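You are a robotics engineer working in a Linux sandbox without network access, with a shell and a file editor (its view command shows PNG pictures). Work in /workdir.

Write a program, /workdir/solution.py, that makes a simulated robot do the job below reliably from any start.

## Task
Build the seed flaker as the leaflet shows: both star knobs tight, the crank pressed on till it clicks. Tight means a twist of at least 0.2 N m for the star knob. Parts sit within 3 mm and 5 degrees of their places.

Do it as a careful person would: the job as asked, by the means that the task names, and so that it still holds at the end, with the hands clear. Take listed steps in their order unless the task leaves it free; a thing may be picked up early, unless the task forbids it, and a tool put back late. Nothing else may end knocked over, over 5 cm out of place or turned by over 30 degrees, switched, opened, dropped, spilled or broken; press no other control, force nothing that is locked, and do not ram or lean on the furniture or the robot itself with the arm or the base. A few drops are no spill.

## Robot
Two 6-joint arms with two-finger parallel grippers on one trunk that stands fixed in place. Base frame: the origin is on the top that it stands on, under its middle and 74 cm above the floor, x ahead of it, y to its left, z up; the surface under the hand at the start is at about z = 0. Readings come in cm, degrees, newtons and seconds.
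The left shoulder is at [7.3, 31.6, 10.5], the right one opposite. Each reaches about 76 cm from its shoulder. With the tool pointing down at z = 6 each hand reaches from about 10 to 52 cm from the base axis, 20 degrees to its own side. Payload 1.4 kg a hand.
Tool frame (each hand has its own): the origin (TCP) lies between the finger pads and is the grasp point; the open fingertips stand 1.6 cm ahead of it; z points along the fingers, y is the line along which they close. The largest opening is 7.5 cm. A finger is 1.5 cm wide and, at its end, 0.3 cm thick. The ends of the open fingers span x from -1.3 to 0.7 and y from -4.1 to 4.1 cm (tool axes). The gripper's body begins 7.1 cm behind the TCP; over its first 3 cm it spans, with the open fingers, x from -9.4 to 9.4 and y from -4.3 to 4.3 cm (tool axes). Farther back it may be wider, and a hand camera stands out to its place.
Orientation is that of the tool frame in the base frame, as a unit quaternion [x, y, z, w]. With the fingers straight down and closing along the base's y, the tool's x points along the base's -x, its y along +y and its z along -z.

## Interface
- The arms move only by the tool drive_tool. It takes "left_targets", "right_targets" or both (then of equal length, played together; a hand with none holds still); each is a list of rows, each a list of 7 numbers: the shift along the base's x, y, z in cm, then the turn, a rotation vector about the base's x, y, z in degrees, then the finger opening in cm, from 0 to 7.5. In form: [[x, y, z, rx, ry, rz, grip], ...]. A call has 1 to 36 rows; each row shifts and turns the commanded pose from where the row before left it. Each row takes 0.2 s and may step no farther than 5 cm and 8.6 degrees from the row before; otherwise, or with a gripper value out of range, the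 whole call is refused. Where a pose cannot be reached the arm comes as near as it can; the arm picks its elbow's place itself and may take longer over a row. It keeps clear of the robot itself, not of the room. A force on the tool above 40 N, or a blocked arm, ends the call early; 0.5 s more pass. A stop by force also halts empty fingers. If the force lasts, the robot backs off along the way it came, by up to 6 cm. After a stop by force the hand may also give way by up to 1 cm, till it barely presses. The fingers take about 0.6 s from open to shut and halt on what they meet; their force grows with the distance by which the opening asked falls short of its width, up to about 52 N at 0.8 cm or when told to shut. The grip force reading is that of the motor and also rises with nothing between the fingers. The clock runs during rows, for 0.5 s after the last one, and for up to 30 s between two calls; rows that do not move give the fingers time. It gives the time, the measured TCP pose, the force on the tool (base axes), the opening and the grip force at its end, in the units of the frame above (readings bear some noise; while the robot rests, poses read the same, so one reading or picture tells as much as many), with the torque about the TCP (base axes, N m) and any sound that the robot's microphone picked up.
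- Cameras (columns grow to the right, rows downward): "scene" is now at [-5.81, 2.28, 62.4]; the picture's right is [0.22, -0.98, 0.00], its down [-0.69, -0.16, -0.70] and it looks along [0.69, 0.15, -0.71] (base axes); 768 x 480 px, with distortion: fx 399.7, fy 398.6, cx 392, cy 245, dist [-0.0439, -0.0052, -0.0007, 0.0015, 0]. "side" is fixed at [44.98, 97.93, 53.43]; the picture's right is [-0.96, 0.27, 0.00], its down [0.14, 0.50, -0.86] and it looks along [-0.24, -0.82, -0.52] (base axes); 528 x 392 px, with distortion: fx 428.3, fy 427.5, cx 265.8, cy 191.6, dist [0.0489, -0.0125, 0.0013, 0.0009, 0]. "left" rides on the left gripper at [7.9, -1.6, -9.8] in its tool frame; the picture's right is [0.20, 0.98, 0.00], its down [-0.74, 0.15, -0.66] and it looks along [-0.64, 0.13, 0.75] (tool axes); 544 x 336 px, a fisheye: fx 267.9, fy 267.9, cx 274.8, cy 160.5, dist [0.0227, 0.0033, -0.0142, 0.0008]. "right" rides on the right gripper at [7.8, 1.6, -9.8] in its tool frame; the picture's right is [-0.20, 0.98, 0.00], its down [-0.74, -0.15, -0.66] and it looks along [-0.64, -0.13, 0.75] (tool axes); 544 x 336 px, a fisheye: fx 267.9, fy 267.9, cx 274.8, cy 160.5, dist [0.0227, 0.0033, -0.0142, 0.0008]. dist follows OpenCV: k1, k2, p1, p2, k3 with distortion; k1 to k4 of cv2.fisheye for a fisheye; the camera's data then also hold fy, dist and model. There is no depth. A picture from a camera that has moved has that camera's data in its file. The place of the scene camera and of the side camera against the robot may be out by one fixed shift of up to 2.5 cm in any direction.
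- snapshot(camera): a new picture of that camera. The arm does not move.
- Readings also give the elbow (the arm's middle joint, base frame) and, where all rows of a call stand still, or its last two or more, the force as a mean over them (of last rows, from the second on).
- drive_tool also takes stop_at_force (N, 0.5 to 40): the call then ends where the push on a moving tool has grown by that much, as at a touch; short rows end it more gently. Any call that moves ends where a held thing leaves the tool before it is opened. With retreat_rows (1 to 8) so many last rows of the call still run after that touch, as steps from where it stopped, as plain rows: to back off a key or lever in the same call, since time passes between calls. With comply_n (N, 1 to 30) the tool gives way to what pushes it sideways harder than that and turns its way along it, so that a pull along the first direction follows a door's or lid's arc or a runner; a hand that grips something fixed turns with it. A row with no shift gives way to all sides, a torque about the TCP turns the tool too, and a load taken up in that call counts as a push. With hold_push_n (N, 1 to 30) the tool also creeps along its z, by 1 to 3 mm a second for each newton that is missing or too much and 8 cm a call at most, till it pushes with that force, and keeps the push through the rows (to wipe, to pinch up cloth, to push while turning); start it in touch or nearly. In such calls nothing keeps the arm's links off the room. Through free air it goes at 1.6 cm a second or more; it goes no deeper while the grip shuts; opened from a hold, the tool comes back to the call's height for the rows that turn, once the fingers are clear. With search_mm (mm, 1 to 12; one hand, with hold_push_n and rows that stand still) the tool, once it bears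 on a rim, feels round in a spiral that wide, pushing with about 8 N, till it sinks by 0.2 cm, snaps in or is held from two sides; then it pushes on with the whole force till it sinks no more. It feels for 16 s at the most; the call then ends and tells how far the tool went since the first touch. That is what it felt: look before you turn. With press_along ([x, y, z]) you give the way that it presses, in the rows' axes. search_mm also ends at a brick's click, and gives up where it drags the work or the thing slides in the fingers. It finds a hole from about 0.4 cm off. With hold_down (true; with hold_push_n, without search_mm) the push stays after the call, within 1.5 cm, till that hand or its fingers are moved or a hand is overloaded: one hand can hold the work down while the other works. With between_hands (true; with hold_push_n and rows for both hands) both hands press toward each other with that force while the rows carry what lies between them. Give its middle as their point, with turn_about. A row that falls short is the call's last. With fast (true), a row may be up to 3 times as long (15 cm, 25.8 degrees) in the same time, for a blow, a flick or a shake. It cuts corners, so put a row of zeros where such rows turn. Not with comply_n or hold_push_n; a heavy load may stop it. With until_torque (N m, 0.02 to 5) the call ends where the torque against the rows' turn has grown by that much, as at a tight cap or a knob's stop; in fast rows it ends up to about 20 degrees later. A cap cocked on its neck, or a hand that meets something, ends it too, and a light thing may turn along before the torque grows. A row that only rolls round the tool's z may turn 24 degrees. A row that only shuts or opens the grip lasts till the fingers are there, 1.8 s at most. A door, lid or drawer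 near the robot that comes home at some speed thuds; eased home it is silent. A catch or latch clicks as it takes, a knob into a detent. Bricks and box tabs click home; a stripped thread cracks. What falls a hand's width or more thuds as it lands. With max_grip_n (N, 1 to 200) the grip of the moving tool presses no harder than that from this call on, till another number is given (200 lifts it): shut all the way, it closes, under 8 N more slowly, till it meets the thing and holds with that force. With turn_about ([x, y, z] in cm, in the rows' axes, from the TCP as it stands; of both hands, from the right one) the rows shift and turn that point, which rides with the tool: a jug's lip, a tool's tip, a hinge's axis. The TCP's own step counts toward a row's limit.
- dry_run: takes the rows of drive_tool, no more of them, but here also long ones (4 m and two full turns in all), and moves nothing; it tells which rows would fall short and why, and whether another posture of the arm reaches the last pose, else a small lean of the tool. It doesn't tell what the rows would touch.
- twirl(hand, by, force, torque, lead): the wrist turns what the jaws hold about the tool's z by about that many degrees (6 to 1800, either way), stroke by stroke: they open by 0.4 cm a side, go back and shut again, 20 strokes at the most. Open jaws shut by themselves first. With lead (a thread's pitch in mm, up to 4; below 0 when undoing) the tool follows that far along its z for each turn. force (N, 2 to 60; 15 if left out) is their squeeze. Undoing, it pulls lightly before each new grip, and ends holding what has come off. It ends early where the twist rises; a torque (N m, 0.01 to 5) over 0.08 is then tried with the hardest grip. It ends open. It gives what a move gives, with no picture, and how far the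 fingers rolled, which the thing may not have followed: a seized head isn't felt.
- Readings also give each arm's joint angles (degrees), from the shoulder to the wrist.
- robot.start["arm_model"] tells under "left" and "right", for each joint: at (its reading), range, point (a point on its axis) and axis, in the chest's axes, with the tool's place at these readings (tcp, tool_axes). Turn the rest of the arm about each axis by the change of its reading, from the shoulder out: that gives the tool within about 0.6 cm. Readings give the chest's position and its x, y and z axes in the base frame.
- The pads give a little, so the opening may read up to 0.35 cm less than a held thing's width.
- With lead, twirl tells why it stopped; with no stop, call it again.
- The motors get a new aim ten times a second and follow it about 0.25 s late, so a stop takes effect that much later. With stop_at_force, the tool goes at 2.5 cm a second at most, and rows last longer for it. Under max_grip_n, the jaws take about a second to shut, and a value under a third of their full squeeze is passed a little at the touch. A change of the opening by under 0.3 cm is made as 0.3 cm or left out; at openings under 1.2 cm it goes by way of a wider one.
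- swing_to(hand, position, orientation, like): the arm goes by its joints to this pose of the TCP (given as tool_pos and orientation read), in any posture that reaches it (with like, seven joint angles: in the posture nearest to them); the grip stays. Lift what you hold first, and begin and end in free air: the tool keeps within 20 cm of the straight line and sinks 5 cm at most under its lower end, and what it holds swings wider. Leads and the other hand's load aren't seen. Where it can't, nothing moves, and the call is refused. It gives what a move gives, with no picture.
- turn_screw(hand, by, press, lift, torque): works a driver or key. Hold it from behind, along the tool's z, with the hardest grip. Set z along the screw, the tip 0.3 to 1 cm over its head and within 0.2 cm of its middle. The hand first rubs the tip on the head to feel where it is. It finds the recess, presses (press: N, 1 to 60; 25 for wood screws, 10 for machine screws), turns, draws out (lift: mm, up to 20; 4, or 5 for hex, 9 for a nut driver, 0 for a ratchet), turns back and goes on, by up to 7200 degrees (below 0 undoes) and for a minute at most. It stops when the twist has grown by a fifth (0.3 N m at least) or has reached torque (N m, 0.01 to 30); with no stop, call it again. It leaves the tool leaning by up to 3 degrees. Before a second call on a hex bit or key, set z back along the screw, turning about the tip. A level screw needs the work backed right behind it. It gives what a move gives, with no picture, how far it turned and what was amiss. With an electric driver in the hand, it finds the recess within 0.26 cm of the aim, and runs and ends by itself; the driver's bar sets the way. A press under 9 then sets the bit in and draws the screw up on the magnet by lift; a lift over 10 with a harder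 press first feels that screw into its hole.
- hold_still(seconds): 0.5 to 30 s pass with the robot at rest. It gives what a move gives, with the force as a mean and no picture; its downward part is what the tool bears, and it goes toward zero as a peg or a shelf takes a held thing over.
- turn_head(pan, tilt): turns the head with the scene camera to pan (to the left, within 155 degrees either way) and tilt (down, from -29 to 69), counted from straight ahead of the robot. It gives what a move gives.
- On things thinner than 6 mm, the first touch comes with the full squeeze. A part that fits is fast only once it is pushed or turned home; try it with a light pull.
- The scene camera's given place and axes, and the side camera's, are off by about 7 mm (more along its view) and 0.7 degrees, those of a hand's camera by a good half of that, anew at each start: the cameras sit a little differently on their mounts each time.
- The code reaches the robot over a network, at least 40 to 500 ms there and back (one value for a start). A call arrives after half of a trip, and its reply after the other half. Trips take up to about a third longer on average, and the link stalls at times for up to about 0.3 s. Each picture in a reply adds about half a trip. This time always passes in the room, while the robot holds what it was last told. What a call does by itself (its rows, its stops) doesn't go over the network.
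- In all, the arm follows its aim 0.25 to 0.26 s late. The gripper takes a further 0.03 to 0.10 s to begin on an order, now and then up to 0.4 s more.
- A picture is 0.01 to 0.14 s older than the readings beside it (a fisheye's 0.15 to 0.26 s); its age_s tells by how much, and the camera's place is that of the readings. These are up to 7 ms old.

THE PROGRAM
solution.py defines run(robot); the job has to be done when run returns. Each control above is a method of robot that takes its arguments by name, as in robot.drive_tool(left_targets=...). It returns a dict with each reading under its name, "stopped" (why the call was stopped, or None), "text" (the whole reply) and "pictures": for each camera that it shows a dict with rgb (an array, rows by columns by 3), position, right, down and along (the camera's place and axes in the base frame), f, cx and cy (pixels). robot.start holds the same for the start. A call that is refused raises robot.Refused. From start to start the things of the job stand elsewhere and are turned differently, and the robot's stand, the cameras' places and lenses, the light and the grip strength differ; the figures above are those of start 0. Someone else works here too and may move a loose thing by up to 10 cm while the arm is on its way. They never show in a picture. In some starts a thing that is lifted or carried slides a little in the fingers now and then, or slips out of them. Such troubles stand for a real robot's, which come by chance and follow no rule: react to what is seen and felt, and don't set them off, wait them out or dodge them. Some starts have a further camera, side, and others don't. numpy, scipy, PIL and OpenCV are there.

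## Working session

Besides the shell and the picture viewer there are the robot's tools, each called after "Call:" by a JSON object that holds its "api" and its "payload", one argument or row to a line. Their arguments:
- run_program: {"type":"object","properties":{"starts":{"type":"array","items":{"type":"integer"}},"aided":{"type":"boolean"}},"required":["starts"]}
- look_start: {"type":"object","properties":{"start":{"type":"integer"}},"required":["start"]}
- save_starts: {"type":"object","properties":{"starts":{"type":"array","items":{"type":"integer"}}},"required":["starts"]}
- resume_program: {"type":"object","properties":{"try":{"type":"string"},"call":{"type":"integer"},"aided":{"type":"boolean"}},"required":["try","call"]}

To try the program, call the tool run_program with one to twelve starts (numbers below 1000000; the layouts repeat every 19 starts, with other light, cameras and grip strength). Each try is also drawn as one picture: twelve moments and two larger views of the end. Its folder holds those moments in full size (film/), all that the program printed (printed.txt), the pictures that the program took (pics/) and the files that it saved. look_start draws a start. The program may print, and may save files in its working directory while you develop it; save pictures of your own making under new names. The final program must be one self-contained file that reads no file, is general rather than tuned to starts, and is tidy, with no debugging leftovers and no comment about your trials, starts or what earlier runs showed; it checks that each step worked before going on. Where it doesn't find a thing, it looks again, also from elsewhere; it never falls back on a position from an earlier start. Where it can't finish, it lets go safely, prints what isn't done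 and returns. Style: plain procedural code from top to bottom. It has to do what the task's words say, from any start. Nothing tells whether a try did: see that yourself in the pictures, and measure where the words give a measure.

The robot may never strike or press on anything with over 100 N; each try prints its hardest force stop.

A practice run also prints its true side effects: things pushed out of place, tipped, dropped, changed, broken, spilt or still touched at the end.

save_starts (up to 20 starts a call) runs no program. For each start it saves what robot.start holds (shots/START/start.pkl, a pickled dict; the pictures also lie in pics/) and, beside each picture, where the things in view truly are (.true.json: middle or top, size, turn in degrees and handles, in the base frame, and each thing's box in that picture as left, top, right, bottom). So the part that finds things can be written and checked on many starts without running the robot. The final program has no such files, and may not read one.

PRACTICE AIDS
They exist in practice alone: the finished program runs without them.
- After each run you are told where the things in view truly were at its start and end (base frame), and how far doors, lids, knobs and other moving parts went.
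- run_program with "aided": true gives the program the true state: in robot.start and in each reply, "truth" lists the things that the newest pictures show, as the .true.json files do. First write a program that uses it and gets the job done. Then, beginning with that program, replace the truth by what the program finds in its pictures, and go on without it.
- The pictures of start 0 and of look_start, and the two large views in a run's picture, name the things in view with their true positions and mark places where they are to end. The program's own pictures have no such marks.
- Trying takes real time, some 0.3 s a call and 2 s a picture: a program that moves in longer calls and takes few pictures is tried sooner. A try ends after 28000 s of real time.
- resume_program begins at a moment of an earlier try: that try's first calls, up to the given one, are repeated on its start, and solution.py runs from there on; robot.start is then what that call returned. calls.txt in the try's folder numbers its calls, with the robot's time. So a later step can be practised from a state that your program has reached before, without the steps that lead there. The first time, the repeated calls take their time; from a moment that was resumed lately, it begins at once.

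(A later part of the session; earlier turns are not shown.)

```bash
cd /workdir && wc -l src/*.py && cat src/10_geometry.py src/20_shapes.py
```

```text
  101 src/10_geometry.py
  293 src/20_shapes.py
  226 src/30_state.py
  496 src/40_vision.py
  206 src/50_motion.py
  105 src/60_looking.py
  133 src/70_places.py
  289 src/80_handling.py
 1849 total
"""Build the seed flaker as its leaflet shows.

The parts are found by their colours and edges. One Kalman filter holds the poses of all parts
together with the errors of the arms and cameras, and every picture refines it. Each part is picked,
measured in the hand, lined up over its place under both hand cameras, put in and checked.
Lengths are in cm and angles in degrees; poses are 4 x 4 matrices.
"""
from itertools import product
from types import SimpleNamespace

import cv2
import numpy as np
from numpy.linalg import inv, norm
from scipy.sparse.csgraph import dijkstra
from scipy.spatial import ConvexHull

HANDS = ("left", "right")
RAD = np.pi / 180
UP = np.array([0.0, 0.0, 1.0])
WORLD = SimpleNamespace()


def log(*words):
    pass


class Trouble(Exception):
    """A step did not work."""


# ---------------------------------------------------------------------------------------- geometry

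def frame(shift=(0, 0, 0), turn=(0, 0, 0)):
    """The pose with that shift and that rotation vector or matrix."""
    T = np.eye(4)
    T[:3, 3] = shift
    T[:3, :3] = turn if np.ndim(turn) == 2 else cv2.Rodrigues(np.asarray(turn, float) * RAD)[0]
    return T


def at(x=0, y=0, z=0, yaw=0):
    return frame((x, y, z), (0, 0, yaw))


def turned(x=0, y=0, z=0):
    return frame(turn=(x, y, z))


def turn_of(T):
    R = T[:3, :3]
    half = np.array([R[2, 1] - R[1, 2], R[0, 2] - R[2, 0], R[1, 0] - R[0, 1]]) / 2
    if np.trace(R) > 2.9:
        return half * (1 + half @ half / 6) / RAD
    return cv2.Rodrigues(R)[0].ravel() / RAD


def twist(six):
    return frame(six[:3], six[3:])


def twist_of(T):
    return np.concatenate([T[:3, 3], turn_of(T)])


def yaw_of(T):
    return np.arctan2(T[1, 0], T[0, 0]) / RAD


def wrapped(angle, period=360):
    return (angle + period / 2) % period - period / 2


def heading(angle):
    return np.array([np.cos(angle * RAD), np.sin(angle * RAD), 0])


def bearing(vector):
    return np.arctan2(vector[1], vector[0]) / RAD


def apply(T, points):
    return np.asarray(points) @ T[:3, :3].T + T[:3, 3]


def adjoint(T):
    """Carries a small twist in the frame T over to the frame that T is given in."""
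    x, y, z = T[:3, 3] * RAD
    A = np.zeros((6, 6))
    A[:3, :3] = A[3:, 3:] = T[:3, :3]
    A[:3, 3:] = np.array([[0, -z, y], [z, 0, -x], [-y, x, 0]]) @ T[:3, :3]
    return A


def between(A, B, share):
    R = frame(turn=turn_of(B @ inv(A)) * share)[:3, :3] @ A[:3, :3]
    return frame(A[:3, 3] + (B[:3, 3] - A[:3, 3]) * share, R)


def tool_at(point, azimuth=0, tilt=0, lean=0):
    """A tool pose that points down, tilted forward about its closing line and leant sideways."""
    return at(*point, azimuth) @ turned(x=lean) @ turned(y=180 - tilt)
# ------------------------------------------------------------------------------------------ shapes
# A shape has sharp edges (rows of point, direction and share of the edge), cones whose outline
# depends on the view, and convex solids with a colour each.

ALONG_X, ALONG_Y = turned(y=90), turned(x=-90)
FOOT_TOP, SLOT_FLOOR, SIDE_TOP, AXLE_HEIGHT, PLATE_TOP, STUD_TIP = 2.6, 1.0, 12.5, 9.05, 13.5, 14.2
SIDE_X, NOTCH_Y, GROOVE_Y = 4.0, 1.65, 3.92


def new_shape():
    return {"edges": [np.zeros((0, 7))], "cones": [], "solids": [], "colours": []}


def line(a, b, step=0.4):
    a, b = np.array(a, float), np.array(b, float)
    n = max(1, int(norm(b - a) / step))
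    rows = np.empty((n, 7))
    rows[:, :3] = a + (b - a) * (np.arange(n)[:, None] + 0.5) / n
    rows[:, 3:6], rows[:, 6] = (b - a) / norm(b - a), 1 / n
    return rows


def ring(T, radius, first=0, span=360):
    n = int(max(span / 30, radius * span * RAD / 0.4))
    a = (first + span * (np.arange(n) + 0.5) / n) * RAD
    c, s = np.cos(a), np.sin(a)
    return np.c_[apply(T, np.c_[radius * c, radius * s, 0 * a]), np.c_[-s, c, 0 * a] @ T[:3, :3].T,
                 np.full(n, span / 90 / n)]


def corners(xs, ys, zs):
    return np.array(list(product(xs, ys, zs)), float)


def add_solid(shape, points, colour):
    shape["solids"].append(np.array(points, float))
    shape["colours"].append(colour)


def add_path(shape, points, closed=True, step=0.4):
    ends = list(points[1:]) + list(points[:1] if closed else [])
    shape["edges"] += [line(a, b, step) for a, b in zip(points, ends)]


def add_rectangle(shape, xs, ys, z, step=0.4):
    add_path(shape, corners(xs, ys, [z])[[0, 1, 3, 2]], step=step)


def add_box(shape, xs, ys, zs, colour, step=0.4):
    for z in zs:
        add_rectangle(shape, xs, ys, z, step)
    shape["edges"] += [line((x, y, zs[0]), (x, y, zs[1]), step) for x in xs for y in ys]
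    add_solid(shape, corners(xs, ys, zs), colour)


def add_lathe(shape, T, profile, rims, colour):
    """A turned body about the z of T; profile is (z, radius) pairs, rims picks the sharp ones."""
    circle = np.array([heading(a) for a in range(0, 360, 24)])
    shape["edges"] += [ring(T @ at(z=profile[i][0]), profile[i][1]) for i in rims]
    for (z0, r0), (z1, r1) in zip(profile, profile[1:]):
        shape["cones"].append((T, z0, r0, z1, r1))
        add_solid(shape, apply(T, np.vstack([circle * r0 + z0 * UP, circle * r1 + z1 * UP])), colour)


def add_rounded_rims(shape, a, b, radius, heights):
    for z, s in product(heights, (-1, 1)):
        shape["edges"] += [line((radius - a, s * b, z), (a - radius, s * b, z), 0.55),
                           line((s * a, radius - b, z), (s * a, b - radius, z), 0.55),
                           ring(at(s * (a - radius), s * (b - radius), z), radius, 90 - 90 * s, 90),
                           ring(at(-s * (a - radius), s * (b - radius), z), radius, 180 - 90 * s, 90)]


def distinct(rows, grain=0.001):
    return rows[np.unique((rows / grain).round() + 0.0, axis=0, return_index=True)[1]]


def finished(shape, rests=(), period=360):
    """Adds what the searches and the clearance checks need; period is the symmetry about z."""
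    faces, points, spots, tints = [], [], [], []
    for solid, colour in zip(shape["solids"], shape["colours"]):
        planes = distinct(ConvexHull(solid).equations)
        faces.append(distinct(np.vstack([planes, np.c_[np.eye(3), -solid.max(0)], np.c_[-np.eye(3), solid.min(0)]])))
        touching = (np.abs(solid @ planes[:, :3].T + planes[:, 3]) < 0.01).astype(int)
        for i, j in zip(*np.nonzero(np.triu(touching @ touching.T >= 2, 1))):
            if norm(solid[i] - solid[j]) > 1.2:
                points.append(line(solid[i], solid[j], 0.7)[:, :3])
        points.append(solid)
        inner = (solid + (solid.mean(0) - solid) * 0.4)[::max(1, len(solid) // 7)]
        spots += list(inner)
        tints += [colour] * len(inner)
    points = distinct(np.vstack(points), 0.25)
    middle = (points.min(0) + points.max(0)) / 2
    keep = [i for i, tint in enumerate(tints) if tint]
    keep = keep[::1 + len(keep) // 32]
    shape.update(edges=np.vstack(shape["edges"]), planes=np.vstack(faces), points=points,
                 starts=np.cumsum([0] + [len(f) for f in faces[:-1]]), middle=middle,
                 radius=norm(points - middle, axis=1).max(), spots=np.array(spots)[keep],
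                 tints=[tints[i] for i in keep], rests=list(rests) or [np.eye(4)], period=period)
    return shape


def foot_shape():
    """Its label is on the face towards -y."""
    shape = new_shape()
    add_rounded_rims(shape, 7.48, 6.48, 0.8, (0, FOOT_TOP))
    for s in (-1, 1):
        for z in (SLOT_FLOOR, FOOT_TOP):
            add_rectangle(shape, (s * SIDE_X - 0.76, s * SIDE_X + 0.76), (-4.86, 4.86), z, 0.5)
        add_solid(shape, np.vstack([corners((-7.45, 7.45), (s * 4.86, s * 5.9), (0, FOOT_TOP)),
                                    corners((-6.9, 6.9), [s * 6.45], (0, FOOT_TOP))]), "green")
        add_solid(shape, corners((s * 4.76, s * 7.45), (-5.5, 5.5), (0, FOOT_TOP)), "green")
    add_solid(shape, corners((-3.24, 3.24), (-5.5, 5.5), (0, FOOT_TOP)), "green")
    add_solid(shape, corners((-7, 7), (-6, 6), (0, SLOT_FLOOR)), None)
    return finished(shape, period=180)


def side_shape():
    """Its grooves are in the face towards +x."""
    shape = new_shape()
    t, w, h, notch, floor, deep = 0.7, 4.79, 11.5, 7.55, 5.5, 0.25
    n0, n1, g0, g1 = NOTCH_Y - 0.55, NOTCH_Y + 0.55, GROOVE_Y - 0.26, GROOVE_Y + 0.26
    add_rectangle(shape, (-t, t), (-n0, n0), h, 0.45)
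    for s in (-1, 1):
        add_path(shape, [(-t, s * 2.4, 0), (-t, s * w, 0), (t, s * w, 0), (t, s * 2.4, 0)], False, 0.35)
        add_path(shape, [(x, s * y, h) for x, y in ((-t, n1), (t, n1), (t, g0), (deep, g0), (deep, g1),
                                                    (t, g1), (t, w), (-t, w))])
        add_rectangle(shape, (-t, t), (s * n0, s * n1), notch, 0.5)
        add_path(shape, [(t, s * y, z) for y, z in ((g0, h), (g0, floor), (g1, floor), (g1, h))], False, 0.6)
        for x, (y, z) in product((-t, t), ((w, 0), (n0, notch), (n1, notch))):
            shape["edges"].append(line((x, s * y, z), (x, s * y, h), 0.55))
        for x, ys in ((t, (n1, g0)), (deep, (n1, w)), (t, (g1, w))):
            add_solid(shape, corners((-t, x), s * np.array(ys), (floor - 1, h)), "wood" if x == deep else None)
    for y, zs in ((w, (0, floor)), (g0, (floor - 1, notch)), (n0, (notch - 1, h))):
        add_solid(shape, corners((-t, t), (-y, y), zs), "wood")
    add_lathe(shape, at(), [(h, 0.26), (13.15, 0.26)], [], None)
    return finished(shape)


def roller_shape(end):
    """Its axis is x, and its shaft ends at -5.2 and at end."""
    shape = new_shape()
    add_lathe(shape, ALONG_X, [(-3.14, 1.59), (3.14, 1.59)], [0, 1], "steel")
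    add_lathe(shape, ALONG_X, [(-5.2, 0.47), (-3.14, 0.47)], [0], "steel")
    add_lathe(shape, ALONG_X, [(3.14, 0.47), (end, 0.47)], [1], "steel")
    return finished(shape, [at(z=1.6)], 360 if end > 5.2 else 180)


def block_shape():
    shape = new_shape()
    add_box(shape, (-0.69, 0.69), (-0.49, 0.49), (0, 3), "brass", 0.25)
    for s in (-1, 1):
        add_box(shape, (s * 0.79, s * 1.03), (-0.785, 0.785), (1.48, 3), "brass", 0.25)
    return finished(shape, period=180)


def panel_shape():
    shape = new_shape()
    add_box(shape, (-3.7, 3.7), (-0.2, 0.2), (0, 6), "cream", 0.35)
    shape["edges"] = [rows[(rows[:, 2] > 0) | (np.abs(rows[:, 0]) > 2.4)] for rows in shape["edges"]]
    return finished(shape, period=180)


def top_shape():
    shape = new_shape()
    add_rounded_rims(shape, 5.2, 4.8, 0.45, (0, 1))
    shape["edges"] += [ring(at(z=1), 1.65), ring(at(-SIDE_X, 0, 1), 0.355), ring(at(SIDE_X, 0, 1), 0.355)]
    for s in (-1, 1):
        add_solid(shape, corners((s * 1.65, s * 5.15), (-4.65, 4.65), (0, 1)), "wood")
        add_solid(shape, corners((-5.05, 5.05), (s * 1.65, s * 4.75), (0, 1)), "wood")
    return finished(shape, [at(z=1), at()], 180)


def knob_shape():
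    shape = new_shape()
    add_lathe(shape, at(), [(0, 1.24), (1.6, 1.32)], [0, 1], "red")
    shape["edges"].append(ring(at(z=1.6), 0.28))
    return finished(shape, period=0)


def crank_shape():
    """The origin is the mouth of its bore, x runs into the bore and y along the arm."""
    shape = new_shape()
    add_lathe(shape, ALONG_X, [(0, 1.09), (1.55, 1.09)], [0, 1], "steel")
    shape["edges"].append(ring(ALONG_X, 0.56))
    shape["edges"] += [line((x, -0.4, z), (x, 5.8, z)) for x in (1.55, 2.04) for z in (-0.9, 0.9)]
    add_solid(shape, corners((1.55, 2.04), (-0.9, 6.3), (-0.9, 0.9)), None)
    add_lathe(shape, at(y=5.47) @ ALONG_X, [(2.2, 0.8), (3.0, 1.03), (4.75, 1.03), (5.55, 0.74)], [3], "wood")
    return finished(shape, [at(z=1.08)])


def drawer_shape():
    """The origin is at the bottom of the front plate's back, and y runs to the rear."""
    shape = new_shape()
    a, length, h, wall = 3.2, 9.58, 3.37, 0.34
    add_box(shape, (-4, 4), (-0.6, 0), (0, 3.6), "wood")
    for x, front, rear, z in ((a, 0, length, 0), (a, 0, length, h), (a - wall, 0.4, length - wall, h)):
        add_path(shape, [(-x, front, z), (-x, rear, z), (x, rear, z), (x, front, z)], False, 0.5)
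    for s in (-1, 1):
        shape["edges"].append(line((s * a, length, 0), (s * a, length, h)))
        add_solid(shape, corners((s * (a - wall), s * a), (0, length), (0, h)), "wood")
    add_solid(shape, corners((-a, a), (length - wall, length), (0, h)), "wood")
    add_solid(shape, corners((-a, a), (0, length), (0, wall)), "wood")
    add_lathe(shape, at(z=2.02) @ ALONG_Y, [(-2.2, 0.6), (-0.6, 0.66)], [0], None)
    return finished(shape)


def hopper_shape():
    shape = new_shape()
    add_lathe(shape, at(), [(0, 1.6), (2.95, 2.15), (5.1, 3.56), (7, 3.52)], [0, 3], "copper")
    return finished(shape, period=0)


def lid_shape():
    shape = new_shape()
    add_lathe(shape, at(), [(0.69, 3.7), (1.2, 3.7)], [0, 1], "wood")
    add_lathe(shape, at(), [(1.2, 0.91), (3.4, 0.91)], [1], "wood")
    return finished(shape, period=0)


def finger_shape(s):
    """One finger of a shut gripper in the tool's frame; s tells on which side of y it is."""
    shape = new_shape()
    tip, far_tip, far_root, root, nail, knee, shoulder = np.array([
        (0.56, -0.03, 1.55), (-0.64, -0.04, 1.33), (-4.87, 0.21, -3.32), (0.66, 0.33, -5.22),
        (0.63, 0.28, 1.57), (0.63, 0.76, -1.12), (0.66, 2.03, -4.22)]) * (1, s, 1)
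    add_path(shape, [root, tip, far_tip, far_root], False, 0.25)
    add_path(shape, [nail, knee, shoulder], False, 0.2)
    add_solid(shape, [tip, far_tip, far_root, root, nail, knee], None)
    add_solid(shape, [knee, shoulder, far_root, root], None)
    add_solid(shape, np.vstack([corners((-6.6, 1.1), (s * 0.2, s * 2.9), (-7.1, -6.0)),
                                [shoulder, far_root]]), None)
    return finished(shape)


def palm_shape():
    shape = new_shape()
    add_solid(shape, corners((-9.4, 2.0), (-4.5, 4.5), (-13.5, -7.1)), None)
    add_solid(shape, corners((1.0, 10.0), (-4.0, 4.0), (-13.5, -7.1)), None)
    return finished(shape)


SHAPES = {"foot": foot_shape(), "side": side_shape(), "long": roller_shape(8.0), "short": roller_shape(5.2),
          "block": block_shape(), "panel": panel_shape(), "top": top_shape(), "knob": knob_shape(),
          "crank": crank_shape(), "drawer": drawer_shape(), "hopper": hopper_shape(), "lid": lid_shape()}
FINGERS, PALM = {s: finger_shape(s) for s in (-1, 1)}, palm_shape()
PARTS = ("foot", "knob 1", "knob 2", "hopper", "side 1", "side 2", "top", "drawer", "lid", "block 1", "block 2",
         "block 3", "block 4", "long roller", "short roller", "crank", "panel 1", "panel 2")


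def kind_of(name):
    return name.split()[0]


def shape_of(name):
    return SHAPES[kind_of(name)]


def outline(shape, eye):
    """The sharp edges and the outlines of the round faces, as seen from eye."""
    rows = [shape["edges"]]
    for T, z0, r0, z1, r1 in shape["cones"]:
        x, y, z = (eye - T[:3, 3]) @ T[:3, :3]
        cosine = (r0 + (z - z0) * (r1 - r0) / (z1 - z0)) / (np.hypot(x, y) + 1e-9)
        for s in (-1, 1) if abs(cosine) < 1 else ():
            out = heading(bearing((x, y)) + s * np.arccos(cosine) / RAD)
            rows.append(line(*apply(T, [out * r0 + z0 * UP, out * r1 + z1 * UP]), 0.35))
    return np.vstack(rows)


def distance_to(shape, points):
    """How far the points lie outside the shape at least; below zero inside it."""
    heights = shape["planes"][:, :3] @ points.T + shape["planes"][:, 3:]
    return np.maximum.reduceat(heights, shape["starts"]).min(0)


def gap(a, Ta, b, Tb):
    """About how far two shapes are apart."""
    apart = norm(apply(Ta, a["middle"]) - apply(Tb, b["middle"])) - a["radius"] - b["radius"]
    if apart > 2:
        return apart
    T = inv(Ta) @ Tb
    return min(distance_to(a, apply(T, b["points"])).min(), distance_to(b, apply(inv(T), a["points"])).min())


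def behind(shape, points, eye, grow):
    """Which points the shape, grown by so much, hides from eye."""
    planes, starts = shape["planes"], shape["starts"]
    here = planes[:, :3] @ points.T + (planes[:, 3:] - grow)
    there = (planes[:, :3] @ eye + planes[:, 3] - grow)[:, None]
    cross = here / np.where(np.abs(here - there) < 1e-9, 1e-9, here - there)
    enter = np.maximum.reduceat(np.where(here > 0, np.where(there > 0, 2, cross), 0), starts)
    leave = np.minimum.reduceat(np.where((here <= 0) & (there > 0), cross, 1), starts)
    return (enter < leave).any(0)
```

```bash
cd /workdir && cat src/30_state.py src/50_motion.py
```

```text
# -------------------------------------------------------------------------------- what is believed
# Poses form a tree of nodes. WORLD.cover is the covariance of the small twists by which all nodes
# may be off, and of each arm's joint offsets and sag.

JOINTS = [0, 1, 3, 4, 5, 6]
PLAY = np.array([0.06, 0.06, 0.06, 0.15, 0.15, 0.15])
RESTING = np.array([0, 0, 0.03, 0.25, 0.25, 0])
SLIDING = np.array([1, 1, 0, 0, 0, 8.0])


def add_unknowns(sigma):
    n = len(WORLD.cover)
    WORLD.cover = np.pad(WORLD.cover, (0, len(sigma)))
    WORLD.cover[n:, n:] = np.diag(np.square(sigma))
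    return slice(n, n + len(sigma))


def set_node(name, parent, local, sigma=(0,) * 6, axes=None):
    """Starts a node afresh at a pose in its parent."""
    rows = WORLD.nodes[name].rows if name in WORLD.nodes else add_unknowns(np.zeros(6))
    WORLD.nodes[name] = SimpleNamespace(parent=parent, local=local, rows=rows)
    WORLD.cover[rows] = WORLD.cover[:, rows] = 0
    loosen(name, sigma, axes)


def spread_of(name, sigma, axes=None):
    """The covariance of a move of the node by about sigma, in its own frame or in the frame axes."""
    mix = np.eye(6) if axes is None else adjoint(inv(pose(name)) @ axes)
    return mix @ np.diag(np.square(sigma)) @ mix.T


def loosen(name, sigma, axes=None):
    rows = WORLD.nodes[name].rows
    WORLD.cover[rows, rows] += spread_of(name, sigma, axes)


def level(T):
    return frame(T[:3, 3])


def pose(name):
    if name is None:
        return np.eye(4)
    node = WORLD.nodes[name]
    if name in HANDS:
        return true_tool(name, WORLD.arms[name].q)
    return pose(node.parent) @ node.local


def relative(name, other):
    return inv(pose(other)) @ pose(name)


def sensitivity(name):
    """The twist of the node in the base frame for each of the unknowns."""
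    if name is None:
        return np.zeros((6, len(WORLD.cover)))
    node = WORLD.nodes[name]
    J = sensitivity(node.parent)
    J[:, node.rows] += adjoint(pose(name))
    if name in HANDS:
        arm = WORLD.arms[name]
        _, points, axes = chain(arm, arm.q + bend(arm, arm.q))
        joints = np.vstack([np.cross(points, axes).T * RAD, axes.T])
        J[:, arm.rows] += np.hstack([joints, joints[:, 1:4] * weight_on_joints(arm, arm.q)])
    return J


def relative_sensitivity(name, other):
    return adjoint(inv(pose(name))) @ (sensitivity(name) - sensitivity(other))


def doubt(name, other):
    """The covariance of the node's pose against the other node, along its own axes."""
    A = relative_sensitivity(name, other)
    return A @ WORLD.cover @ A.T


def hand_over(name, parent):
    """Lets the node ride on another parent from now on."""
    node, step = WORLD.nodes[name], np.eye(len(WORLD.cover))
    step[node.rows] = relative_sensitivity(name, parent)
    node.local, node.parent = relative(name, parent), parent
    WORLD.cover = step @ WORLD.cover @ step.T


def learn(name, other, measured, information, pull=np.zeros(6)):
    """Takes in a measured pose of a node against another; pull is what the data still ask for there."""
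    done = np.zeros(len(WORLD.cover))
    for _ in range(3):
        A = relative_sensitivity(name, other)
        spread = WORLD.cover @ A.T
        gain = spread @ inv(np.eye(6) + information @ A @ spread)
        step = gain @ (pull + information @ (twist_of(inv(relative(name, other)) @ measured) + A @ done)) - done
        done += step
        for node in WORLD.nodes.values():
            node.local = node.local @ twist(step[node.rows])
        for arm in WORLD.arms.values():
            arm.errors = arm.errors + step[arm.rows]
        if np.abs(step).max() < 0.2:
            break
    cover = WORLD.cover - gain @ information @ spread.T
    WORLD.cover = (cover + cover.T) / 2


def chain(arm, q):
    """The tool's pose, and the points and axes of the joints, for these joint angles."""
    R, shift, points, axes = np.eye(3), np.zeros(3), np.empty((6, 3)), np.empty((6, 3))
    for i, turn in enumerate(arm.axes * (q * RAD)[:, None]):
        points[i], axes[i] = R @ arm.points[i] + shift, R @ arm.axes[i]
        R = R @ cv2.Rodrigues(turn)[0]
        shift = points[i] - R @ arm.points[i]
    return frame(shift, R) @ arm.tool, points, axes


def joints_for(arm, T):
    """The joint angles that bring the arm's model to T, or None. Links are complex: height + i reach."""
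    move, side = T @ inv(arm.tool), arm.axes[4, 0]
    wrist = apply(move, arm.points[4]) - arm.points[0]
    R = at(yaw=-bearing(wrist))[:3, :3] @ move[:3, :3]
    pitch = np.arctan2(side * R[0, 1], side * R[2, 1])
    stand, upper, fore, last, _ = np.diff(arm.points, axis=0) @ (1j, 0, 1)
    span = wrist[2] + 1j * norm(wrist[:2]) - stand - last * np.exp(1j * pitch)
    cosine = (abs(span) ** 2 - abs(upper) ** 2 - abs(fore) ** 2) / (2 * abs(upper * fore))
    if abs(cosine) > 1:
        return None
    elbow = np.arccos(cosine) - np.angle(fore / upper)
    shoulder = np.angle(span / (upper + fore * np.exp(1j * elbow)))
    return wrapped(np.array([bearing(wrist) * RAD * arm.axes[0, 2], shoulder, elbow, pitch - shoulder - elbow,
                             np.arccos(np.clip(R[1, 1], -1, 1)), np.arctan2(side * R[1, 0], -side * R[1, 2])]) / RAD)


def upright_arm(model, chest):
    """The arm's model with all joints at zero, where its axes lie along those of the base."""
    u, _, v = np.linalg.svd(np.array(model["tool_axes"], float).T)
    axes = np.array(model["axis"], float)[JOINTS] @ chest[:3, :3].T
    read = SimpleNamespace(points=apply(chest, model["point"])[JOINTS], axes=axes / norm(axes, axis=1, keepdims=True),
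                           tool=chest @ frame(model["tcp"], u @ v))
    tool, points, axes = chain(read, -np.array(model["at"], float)[JOINTS])
    points[4] = points[5, 0], points[0, 1], tool[2, 3]
    points[5, 2], points[:4, 1] = tool[2, 3], points[0, 1]
    return SimpleNamespace(points=points, axes=axes.round(), tool=frame(tool[:3, 3], tool[:3, :3].round()),
                           limits=np.array(model["range"], float)[JOINTS])


def weight_on_joints(arm, q):
    """Roughly the torque of the arm's weight (N m) about the three pitching joints."""
    T, points, axes = chain(arm, q)
    middles = np.array([(points[1] + points[2]) / 2, (points[2] + points[3]) / 2, (points[4] + T[:3, 3]) / 2])
    masses, out = np.array([1.4, 1.0, 1.6]), np.array([axes[1, 1], -axes[1, 0], 0])
    return np.array([0.098 * masses[i:] @ (middles[i:] - points[i + 1]) @ out for i in range(3)])


def bend(arm, q):
    """By how much the true joint angles differ from those that the motors read."""
    offsets = arm.errors[:6].copy()
    offsets[1:4] += arm.errors[6:] * weight_on_joints(arm, q)
    return offsets


def true_tool(hand, q):
    arm = WORLD.arms[hand]
    stand = pose(hand + " stand") @ arm.unstand
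    return stand @ chain(arm, q + bend(arm, q))[0] @ WORLD.nodes[hand].local


def motors_for(hand, T):
    """The motor angles that truly bring the tool to T, or None."""
    arm = WORLD.arms[hand]
    q = joints_for(arm, inv(pose(hand + " stand") @ arm.unstand) @ T @ inv(WORLD.nodes[hand].local))
    return None if q is None else q - bend(arm, q - arm.errors[:6])


def joint_margin(hand, q):
    limits = WORLD.arms[hand].limits
    return -99 if q is None else min((q - limits[:, 0]).min(), (limits[:, 1] - q).min())


def read_tool(reply, hand):
    x, y, z, w = np.array(reply[hand + "_orientation"], float)
    axis = np.array([x, y, z])
    return frame(reply[hand + "_tool_pos"], axis / (norm(axis) + 1e-12) * 2 * np.arctan2(norm(axis), w) / RAD)


def read_camera(picture):
    u, _, v = np.linalg.svd(np.array([picture["right"], picture["down"], picture["along"]], float).T)
    return frame(picture["position"], u @ v)


def note_tool(hand, T):
    """Takes in a new reading of the tool's pose: the farther it went, the more of its play is new."""
    arm, node = WORLD.arms[hand], WORLD.nodes[hand]
    q = joints_for(arm, T)
    kept = np.exp(-norm(q - arm.q) / 50)
    arm.q, node.local = q, twist(twist_of(node.local) * kept)
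    WORLD.cover[node.rows] *= kept
    WORLD.cover[:, node.rows] *= kept
    loosen(hand, PLAY * np.sqrt(1.005 - kept ** 2))


def note(reply):
    for hand in HANDS:
        note_tool(hand, read_tool(reply, hand))
        WORLD.arms[hand].width = reply[hand + "_grip_width"]
    WORLD.reply = reply
    return reply


def begin(robot):
    start = robot.start
    vars(WORLD).update(robot=robot, cover=np.zeros((0, 0)), nodes={}, arms={}, found=set(), seats={},
                       trays=[], racks=[], unknown=[], dice=np.random.default_rng(1))
    chest = frame(start["chest position"], np.array(start["chest axes"], float).T)
    for hand in HANDS:
        arm = WORLD.arms[hand] = upright_arm(start["arm_model"][hand], chest)
        read = read_tool(start, hand)
        vars(arm).update(q=joints_for(arm, read), aim=read, lag=np.zeros(6), planned=joints_for(arm, read),
                         course=np.zeros(6), grip=7.5, holds=None, lens=start["pictures"][hand],
                         mount=inv(read) @ read_camera(start["pictures"][hand]),
                         errors=np.array([0, 0, 0, 0, 0, 0, 0.1, 0.2, 0.1]),
                         rows=add_unknowns([2.5] * 6 + [0.15, 0.25, 0.3]))
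        arm.unstand = at(*-arm.points[0, :2])
        set_node(hand + " stand", None, inv(arm.unstand), [0.7, 0.7, 0.7, 0.5, 0.5, 0.1])
        set_node(hand, hand + " stand", at(), PLAY)
        set_node(hand + " eye", hand, arm.mount, [0.25, 0.25, 0.6, 0.3, 0.3, 0.3])
    note(start)
# ------------------------------------------------------------------------------------------ moving
# Goals are motor angles. The joints trail their aims by an amount that is learnt on the way, and
# they stop at the same place only when they come in the same way: that is what settle is for.

BACK_OFF = np.array([1.8, -1.8, -1.8, 1.8, 1.8, 1.8])
EASING = (1, 1, 0.5, 0.25, 0.12, 0.06, 0.025, 0, 0)
FRICTION = np.array([0.25, 0.5, 0.35, 0.35, 0.35, 0.25])
PITCH = np.array([0, 1, 1, 1, 0, 0])
MAST = np.array([[0, 0, z, 6.5] for z in range(0, 60, 7)], float)


def other(hand):
    return HANDS[hand == "left"]


def rows_to(arm, aims):
    rows = []
    for aim in aims:
        step = np.concatenate([aim[:3, 3] - arm.aim[:3, 3], turn_of(aim[:3, :3] @ arm.aim[:3, :3].T)])
        count = int(max(norm(step[:3]) / 4.9, norm(step[3:]) / 8.5)) + 1
        rows += [[float(x) for x in step / count] + [float(arm.grip)]] * count
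        arm.aim = aim
    return rows


def drive(hand, aims, **options):
    """Sends the tool through these aims, a row each; tells why it stopped, or None."""
    arm = WORLD.arms[hand]
    rows = rows_to(arm, aims)
    for first in range(0, len(rows), 36):
        reply = note(WORLD.robot.drive_tool(**{hand + "_targets": rows[first:first + 36]}, **options))
        stopped = reply["stopped"] or next((key for key in reply if "out of reach" in key), None)
        if stopped:
            arm.aim = read_tool(reply, hand)
            return stopped
    return None


def play(hand, path, **options):
    """Runs through these motor angles; a joint that turns against the way it settles gets its friction's worth more."""
    arm, aims = WORLD.arms[hand], []
    for q in path:
        arm.course = np.where(np.abs(q - arm.planned) > 0.02, np.sign(q - arm.planned) + np.sign(BACK_OFF), arm.course)
        arm.planned = q
        aims.append(chain(arm, q - arm.lag + arm.course * FRICTION)[0])
    return drive(hand, aims, **options)


def set_grip(hand, width, **options):
    arm = WORLD.arms[hand]
    arm.grip = float(np.clip(width, 0, 7.5))
    drive(hand, [arm.aim], **options)
    return arm.width


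def surroundings(hand, skip=(), other_at=None):
    """What that hand has to keep clear of: the parts, and the other arm as it stands or at given angles."""
    skip = set(skip) | {WORLD.arms[hand].holds}
    bodies = [(shape_of(name), pose(name), 0) for name in sorted(WORLD.found - skip)] + WORLD.unknown
    balls = [MAST]
    for q in [WORLD.arms[other(hand)].q] if other_at is None else other_at:
        bodies += [(shape, T, 1.0) for shape, T in gripper_bodies(true_tool(other(hand), q), WORLD.arms[other(hand)].width)]
        balls.append(link_balls(other(hand), q))
    middles = np.array([apply(T, shape["middle"]) for shape, T, _ in bodies]).reshape(-1, 3)
    return bodies, middles, np.array([shape["radius"] for shape, _, _ in bodies]), np.vstack(balls)


def clearance(hand, q, around, width=None, load=None):
    """The least room that the arm and its load (shape, pose in the tool) have at these motor angles."""
    bodies, middles, radii, balls = around
    tool, links = true_tool(hand, q), link_balls(hand, q)
    own = gripper_bodies(tool, WORLD.arms[hand].width if width is None else width)
    own += [(load[0], tool @ load[1])] if load else []
    rear = max([tray.T[0, 3] + tray.half[0] for tray in WORLD.trays], default=60)
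    room = min(4, (norm(links[:, None, :3] - balls[:, :3], axis=2) - links[:, 3:] - balls[:, 3]).min(),
               (links[5:, 2] - links[5:, 3]).min())
    for i in np.nonzero((norm(links[5:, None, :3] - middles, axis=2) - links[5:, 3:] - radii).min(0) < room)[0]:
        shape, T, _ = bodies[i]
        room = min(room, (distance_to(shape, apply(inv(T), links[5:, :3])) - links[5:, 3]).min() + 1)
    near = np.vstack([balls, links[:4]])
    for shape, T in own:
        points = apply(T, shape["points"])
        room = min(room, (points[:, 2] - floor_under(points) * (3 if load else 1)).min(), (rear + 4 + 0.25 * points[:, 2] - points[:, 0]).min(),
                   (distance_to(shape, apply(inv(T), near[:, :3])) - near[:, 3]).min() + 1)
        for i in np.nonzero(norm(middles - apply(T, shape["middle"]), axis=1) - radii - shape["radius"] < room)[0]:
            room = min(room, gap(shape, T, *bodies[i][:2]) - bodies[i][2])
    return room


def load_of(hand):
    name = WORLD.arms[hand].holds
    return name and (shape_of(name), relative(name, hand))


def sweep(hand, a, b):
    """About how far any point of the hand or its load goes from a to b."""
    arm = WORLD.arms[hand]
    A, B = chain(arm, a)[0], chain(arm, b)[0]
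    return norm(A[:3, 3] - B[:3, 3]) + 0.2 * norm(turn_of(inv(A) @ B)) + 0.03 * norm(a - b)


def route(hand, goal, around):
    """Motor angles to go through on a clear way to goal: a road map whose roads are checked as needed."""
    start, load = WORLD.arms[hand].q, load_of(hand)
    stops = [start, goal]
    rooms = [clearance(hand, q, around, load=load) for q in stops]

    def passable(i, j, need):
        length, done = sweep(hand, stops[i], stops[j]) + 1e-6, min(max(rooms[i] - 0.5, 0.7), 3)
        while done < length:
            room = clearance(hand, stops[i] + (stops[j] - stops[i]) * done / length, around, load=load)
            if room < min(need, rooms[i] - 0.15 + 0.12 * done, rooms[j] - 0.15 + 0.12 * (length - done)):
                return False
            done += max(0.8, room)
        return True

    verdicts = {}
    for extra, need in ((0, 2.0), (25, 2.0), (40, 1.8), (80, 1.4), (160, 1.0)):
        verdicts = {road: clear for road, clear in verdicts.items() if clear or need == 2}
        for _ in range(extra):
            q = start + (goal - start) * np.clip(WORLD.dice.uniform(-0.5, 1.5), 0, 1)
            q = q + WORLD.dice.uniform(0.2, 1.3) * WORLD.dice.normal((0, -14, -14, 5, 0, 0), (12, 12, 14, 14, 6, 12))
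            room = clearance(hand, q, around, load=load) if joint_margin(hand, q) > 2 else 0
            if room > need:
                stops.append(q)
                rooms.append(room)
        costs = norm((np.array(stops)[:, None] - np.array(stops)) * (1, 1, 1, 0.7, 0.7, 0.5), axis=2) + 5
        while True:
            for road in (road for road, clear in verdicts.items() if not clear):
                costs[road] = costs[road[::-1]] = 0
            before = dijkstra(costs, indices=1, return_predecessors=True)[1]
            if before[0] < 0:
                break
            way = [0]
            while way[-1] != 1:
                way.append(before[way[-1]])
            for road in zip(way, way[1:]):
                if road not in verdicts:
                    verdicts[road] = passable(*road, need)
                if not verdicts[road]:
                    break
            else:
                return [stops[i] for i in way]
    raise Trouble(f"the {hand} arm finds no clear way")


def paced(hand, stops):
    """Rows along the stops that start and end gently."""
    arm, path = WORLD.arms[hand], []
    for a, b in zip(stops, stops[1:]):
        poses = [chain(arm, a + (b - a) * s)[0] for s in np.linspace(0, 1, 5)]
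        steps = np.array([twist_of(inv(A) @ B) for A, B in zip(poses, poses[1:])])
        count = int(4 * max(norm(steps[:, :3], axis=1).max() / 3.5, norm(steps[:, 3:], axis=1).max() / 7.8)) + 1
        shares = np.r_[0.4, np.arange(count) + 1, count + 0.6, count + 0.8] / (count + 0.8)
        path += [a + (b - a) * s for s in shares]
    return path


def travel(hand, goal, skip=(), exact=False):
    """Goes to these motor angles by a clear way; exact settles there."""
    end = goal + BACK_OFF if exact else goal
    if WORLD.arms[other(hand)].holds is None and (clearance(hand, end, surroundings(hand, WORLD.found), load=load_of(hand))
                                                  < clearance(hand, end, surroundings(hand, WORLD.found, []), load=load_of(hand)) - 1):
        park(other(hand))
    path = paced(hand, route(hand, end, surroundings(hand, skip)))
    if exact:
        return settle(hand, goal, path)
    stopped = play(hand, path + [goal])
    if stopped:
        raise Trouble(f"the {hand} arm was stopped on its way: {stopped}")


def settle(hand, goal, lead_in=(), moving=np.ones(6)):
    """Comes to rest at these motor angles, always from the same side, and learns how far the joints trail."""
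    arm = WORLD.arms[hand]
    goal = np.where(moving, goal, arm.planned)
    stopped = play(hand, list(lead_in) + [goal + BACK_OFF * moving * share for share in EASING[bool(len(lead_in)):]])
    if stopped:
        raise Trouble(f"the {hand} arm was stopped on its way: {stopped}")
    miss = (arm.q - goal) * moving
    arm.lag = np.clip(arm.lag + miss - np.clip(miss * 0.55, -0.13, 0.13), -4, 4)


def straight(hand, A, B, step=1.0):
    """Motor angles along the straight line from one tool pose to another, or None."""
    change, path = twist_of(inv(A) @ B), []
    count = int(max(norm(change[:3]) / step, norm(change[3:]) / 4)) + 1
    for i in range(count):
        q = motors_for(hand, between(A, B, (i + 1) / count))
        if joint_margin(hand, q) < 0.5:
            raise Trouble(f"the {hand} arm can't reach along its line")
        path.append(q)
    return path


def shift(hand, by, step=1.0, **options):
    """Moves the tool straight by so much; tells why it stopped, or None."""
    path = straight(hand, pose(hand), frame(by) @ pose(hand), step)
    return play(hand, path + path[-1:], **options)


def park(hand):
    """Swings the arm to its own side, out of the cameras' way."""
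    azimuth, out, height = (112, 42, 17) if hand == "left" else (-20, 22, 20)
    place = WORLD.arms[hand].points[0] * (1, 1, 0) + heading(azimuth) * out + height * UP
    travel(hand, motors_for(hand, tool_at(place, azimuth, 25)))
```

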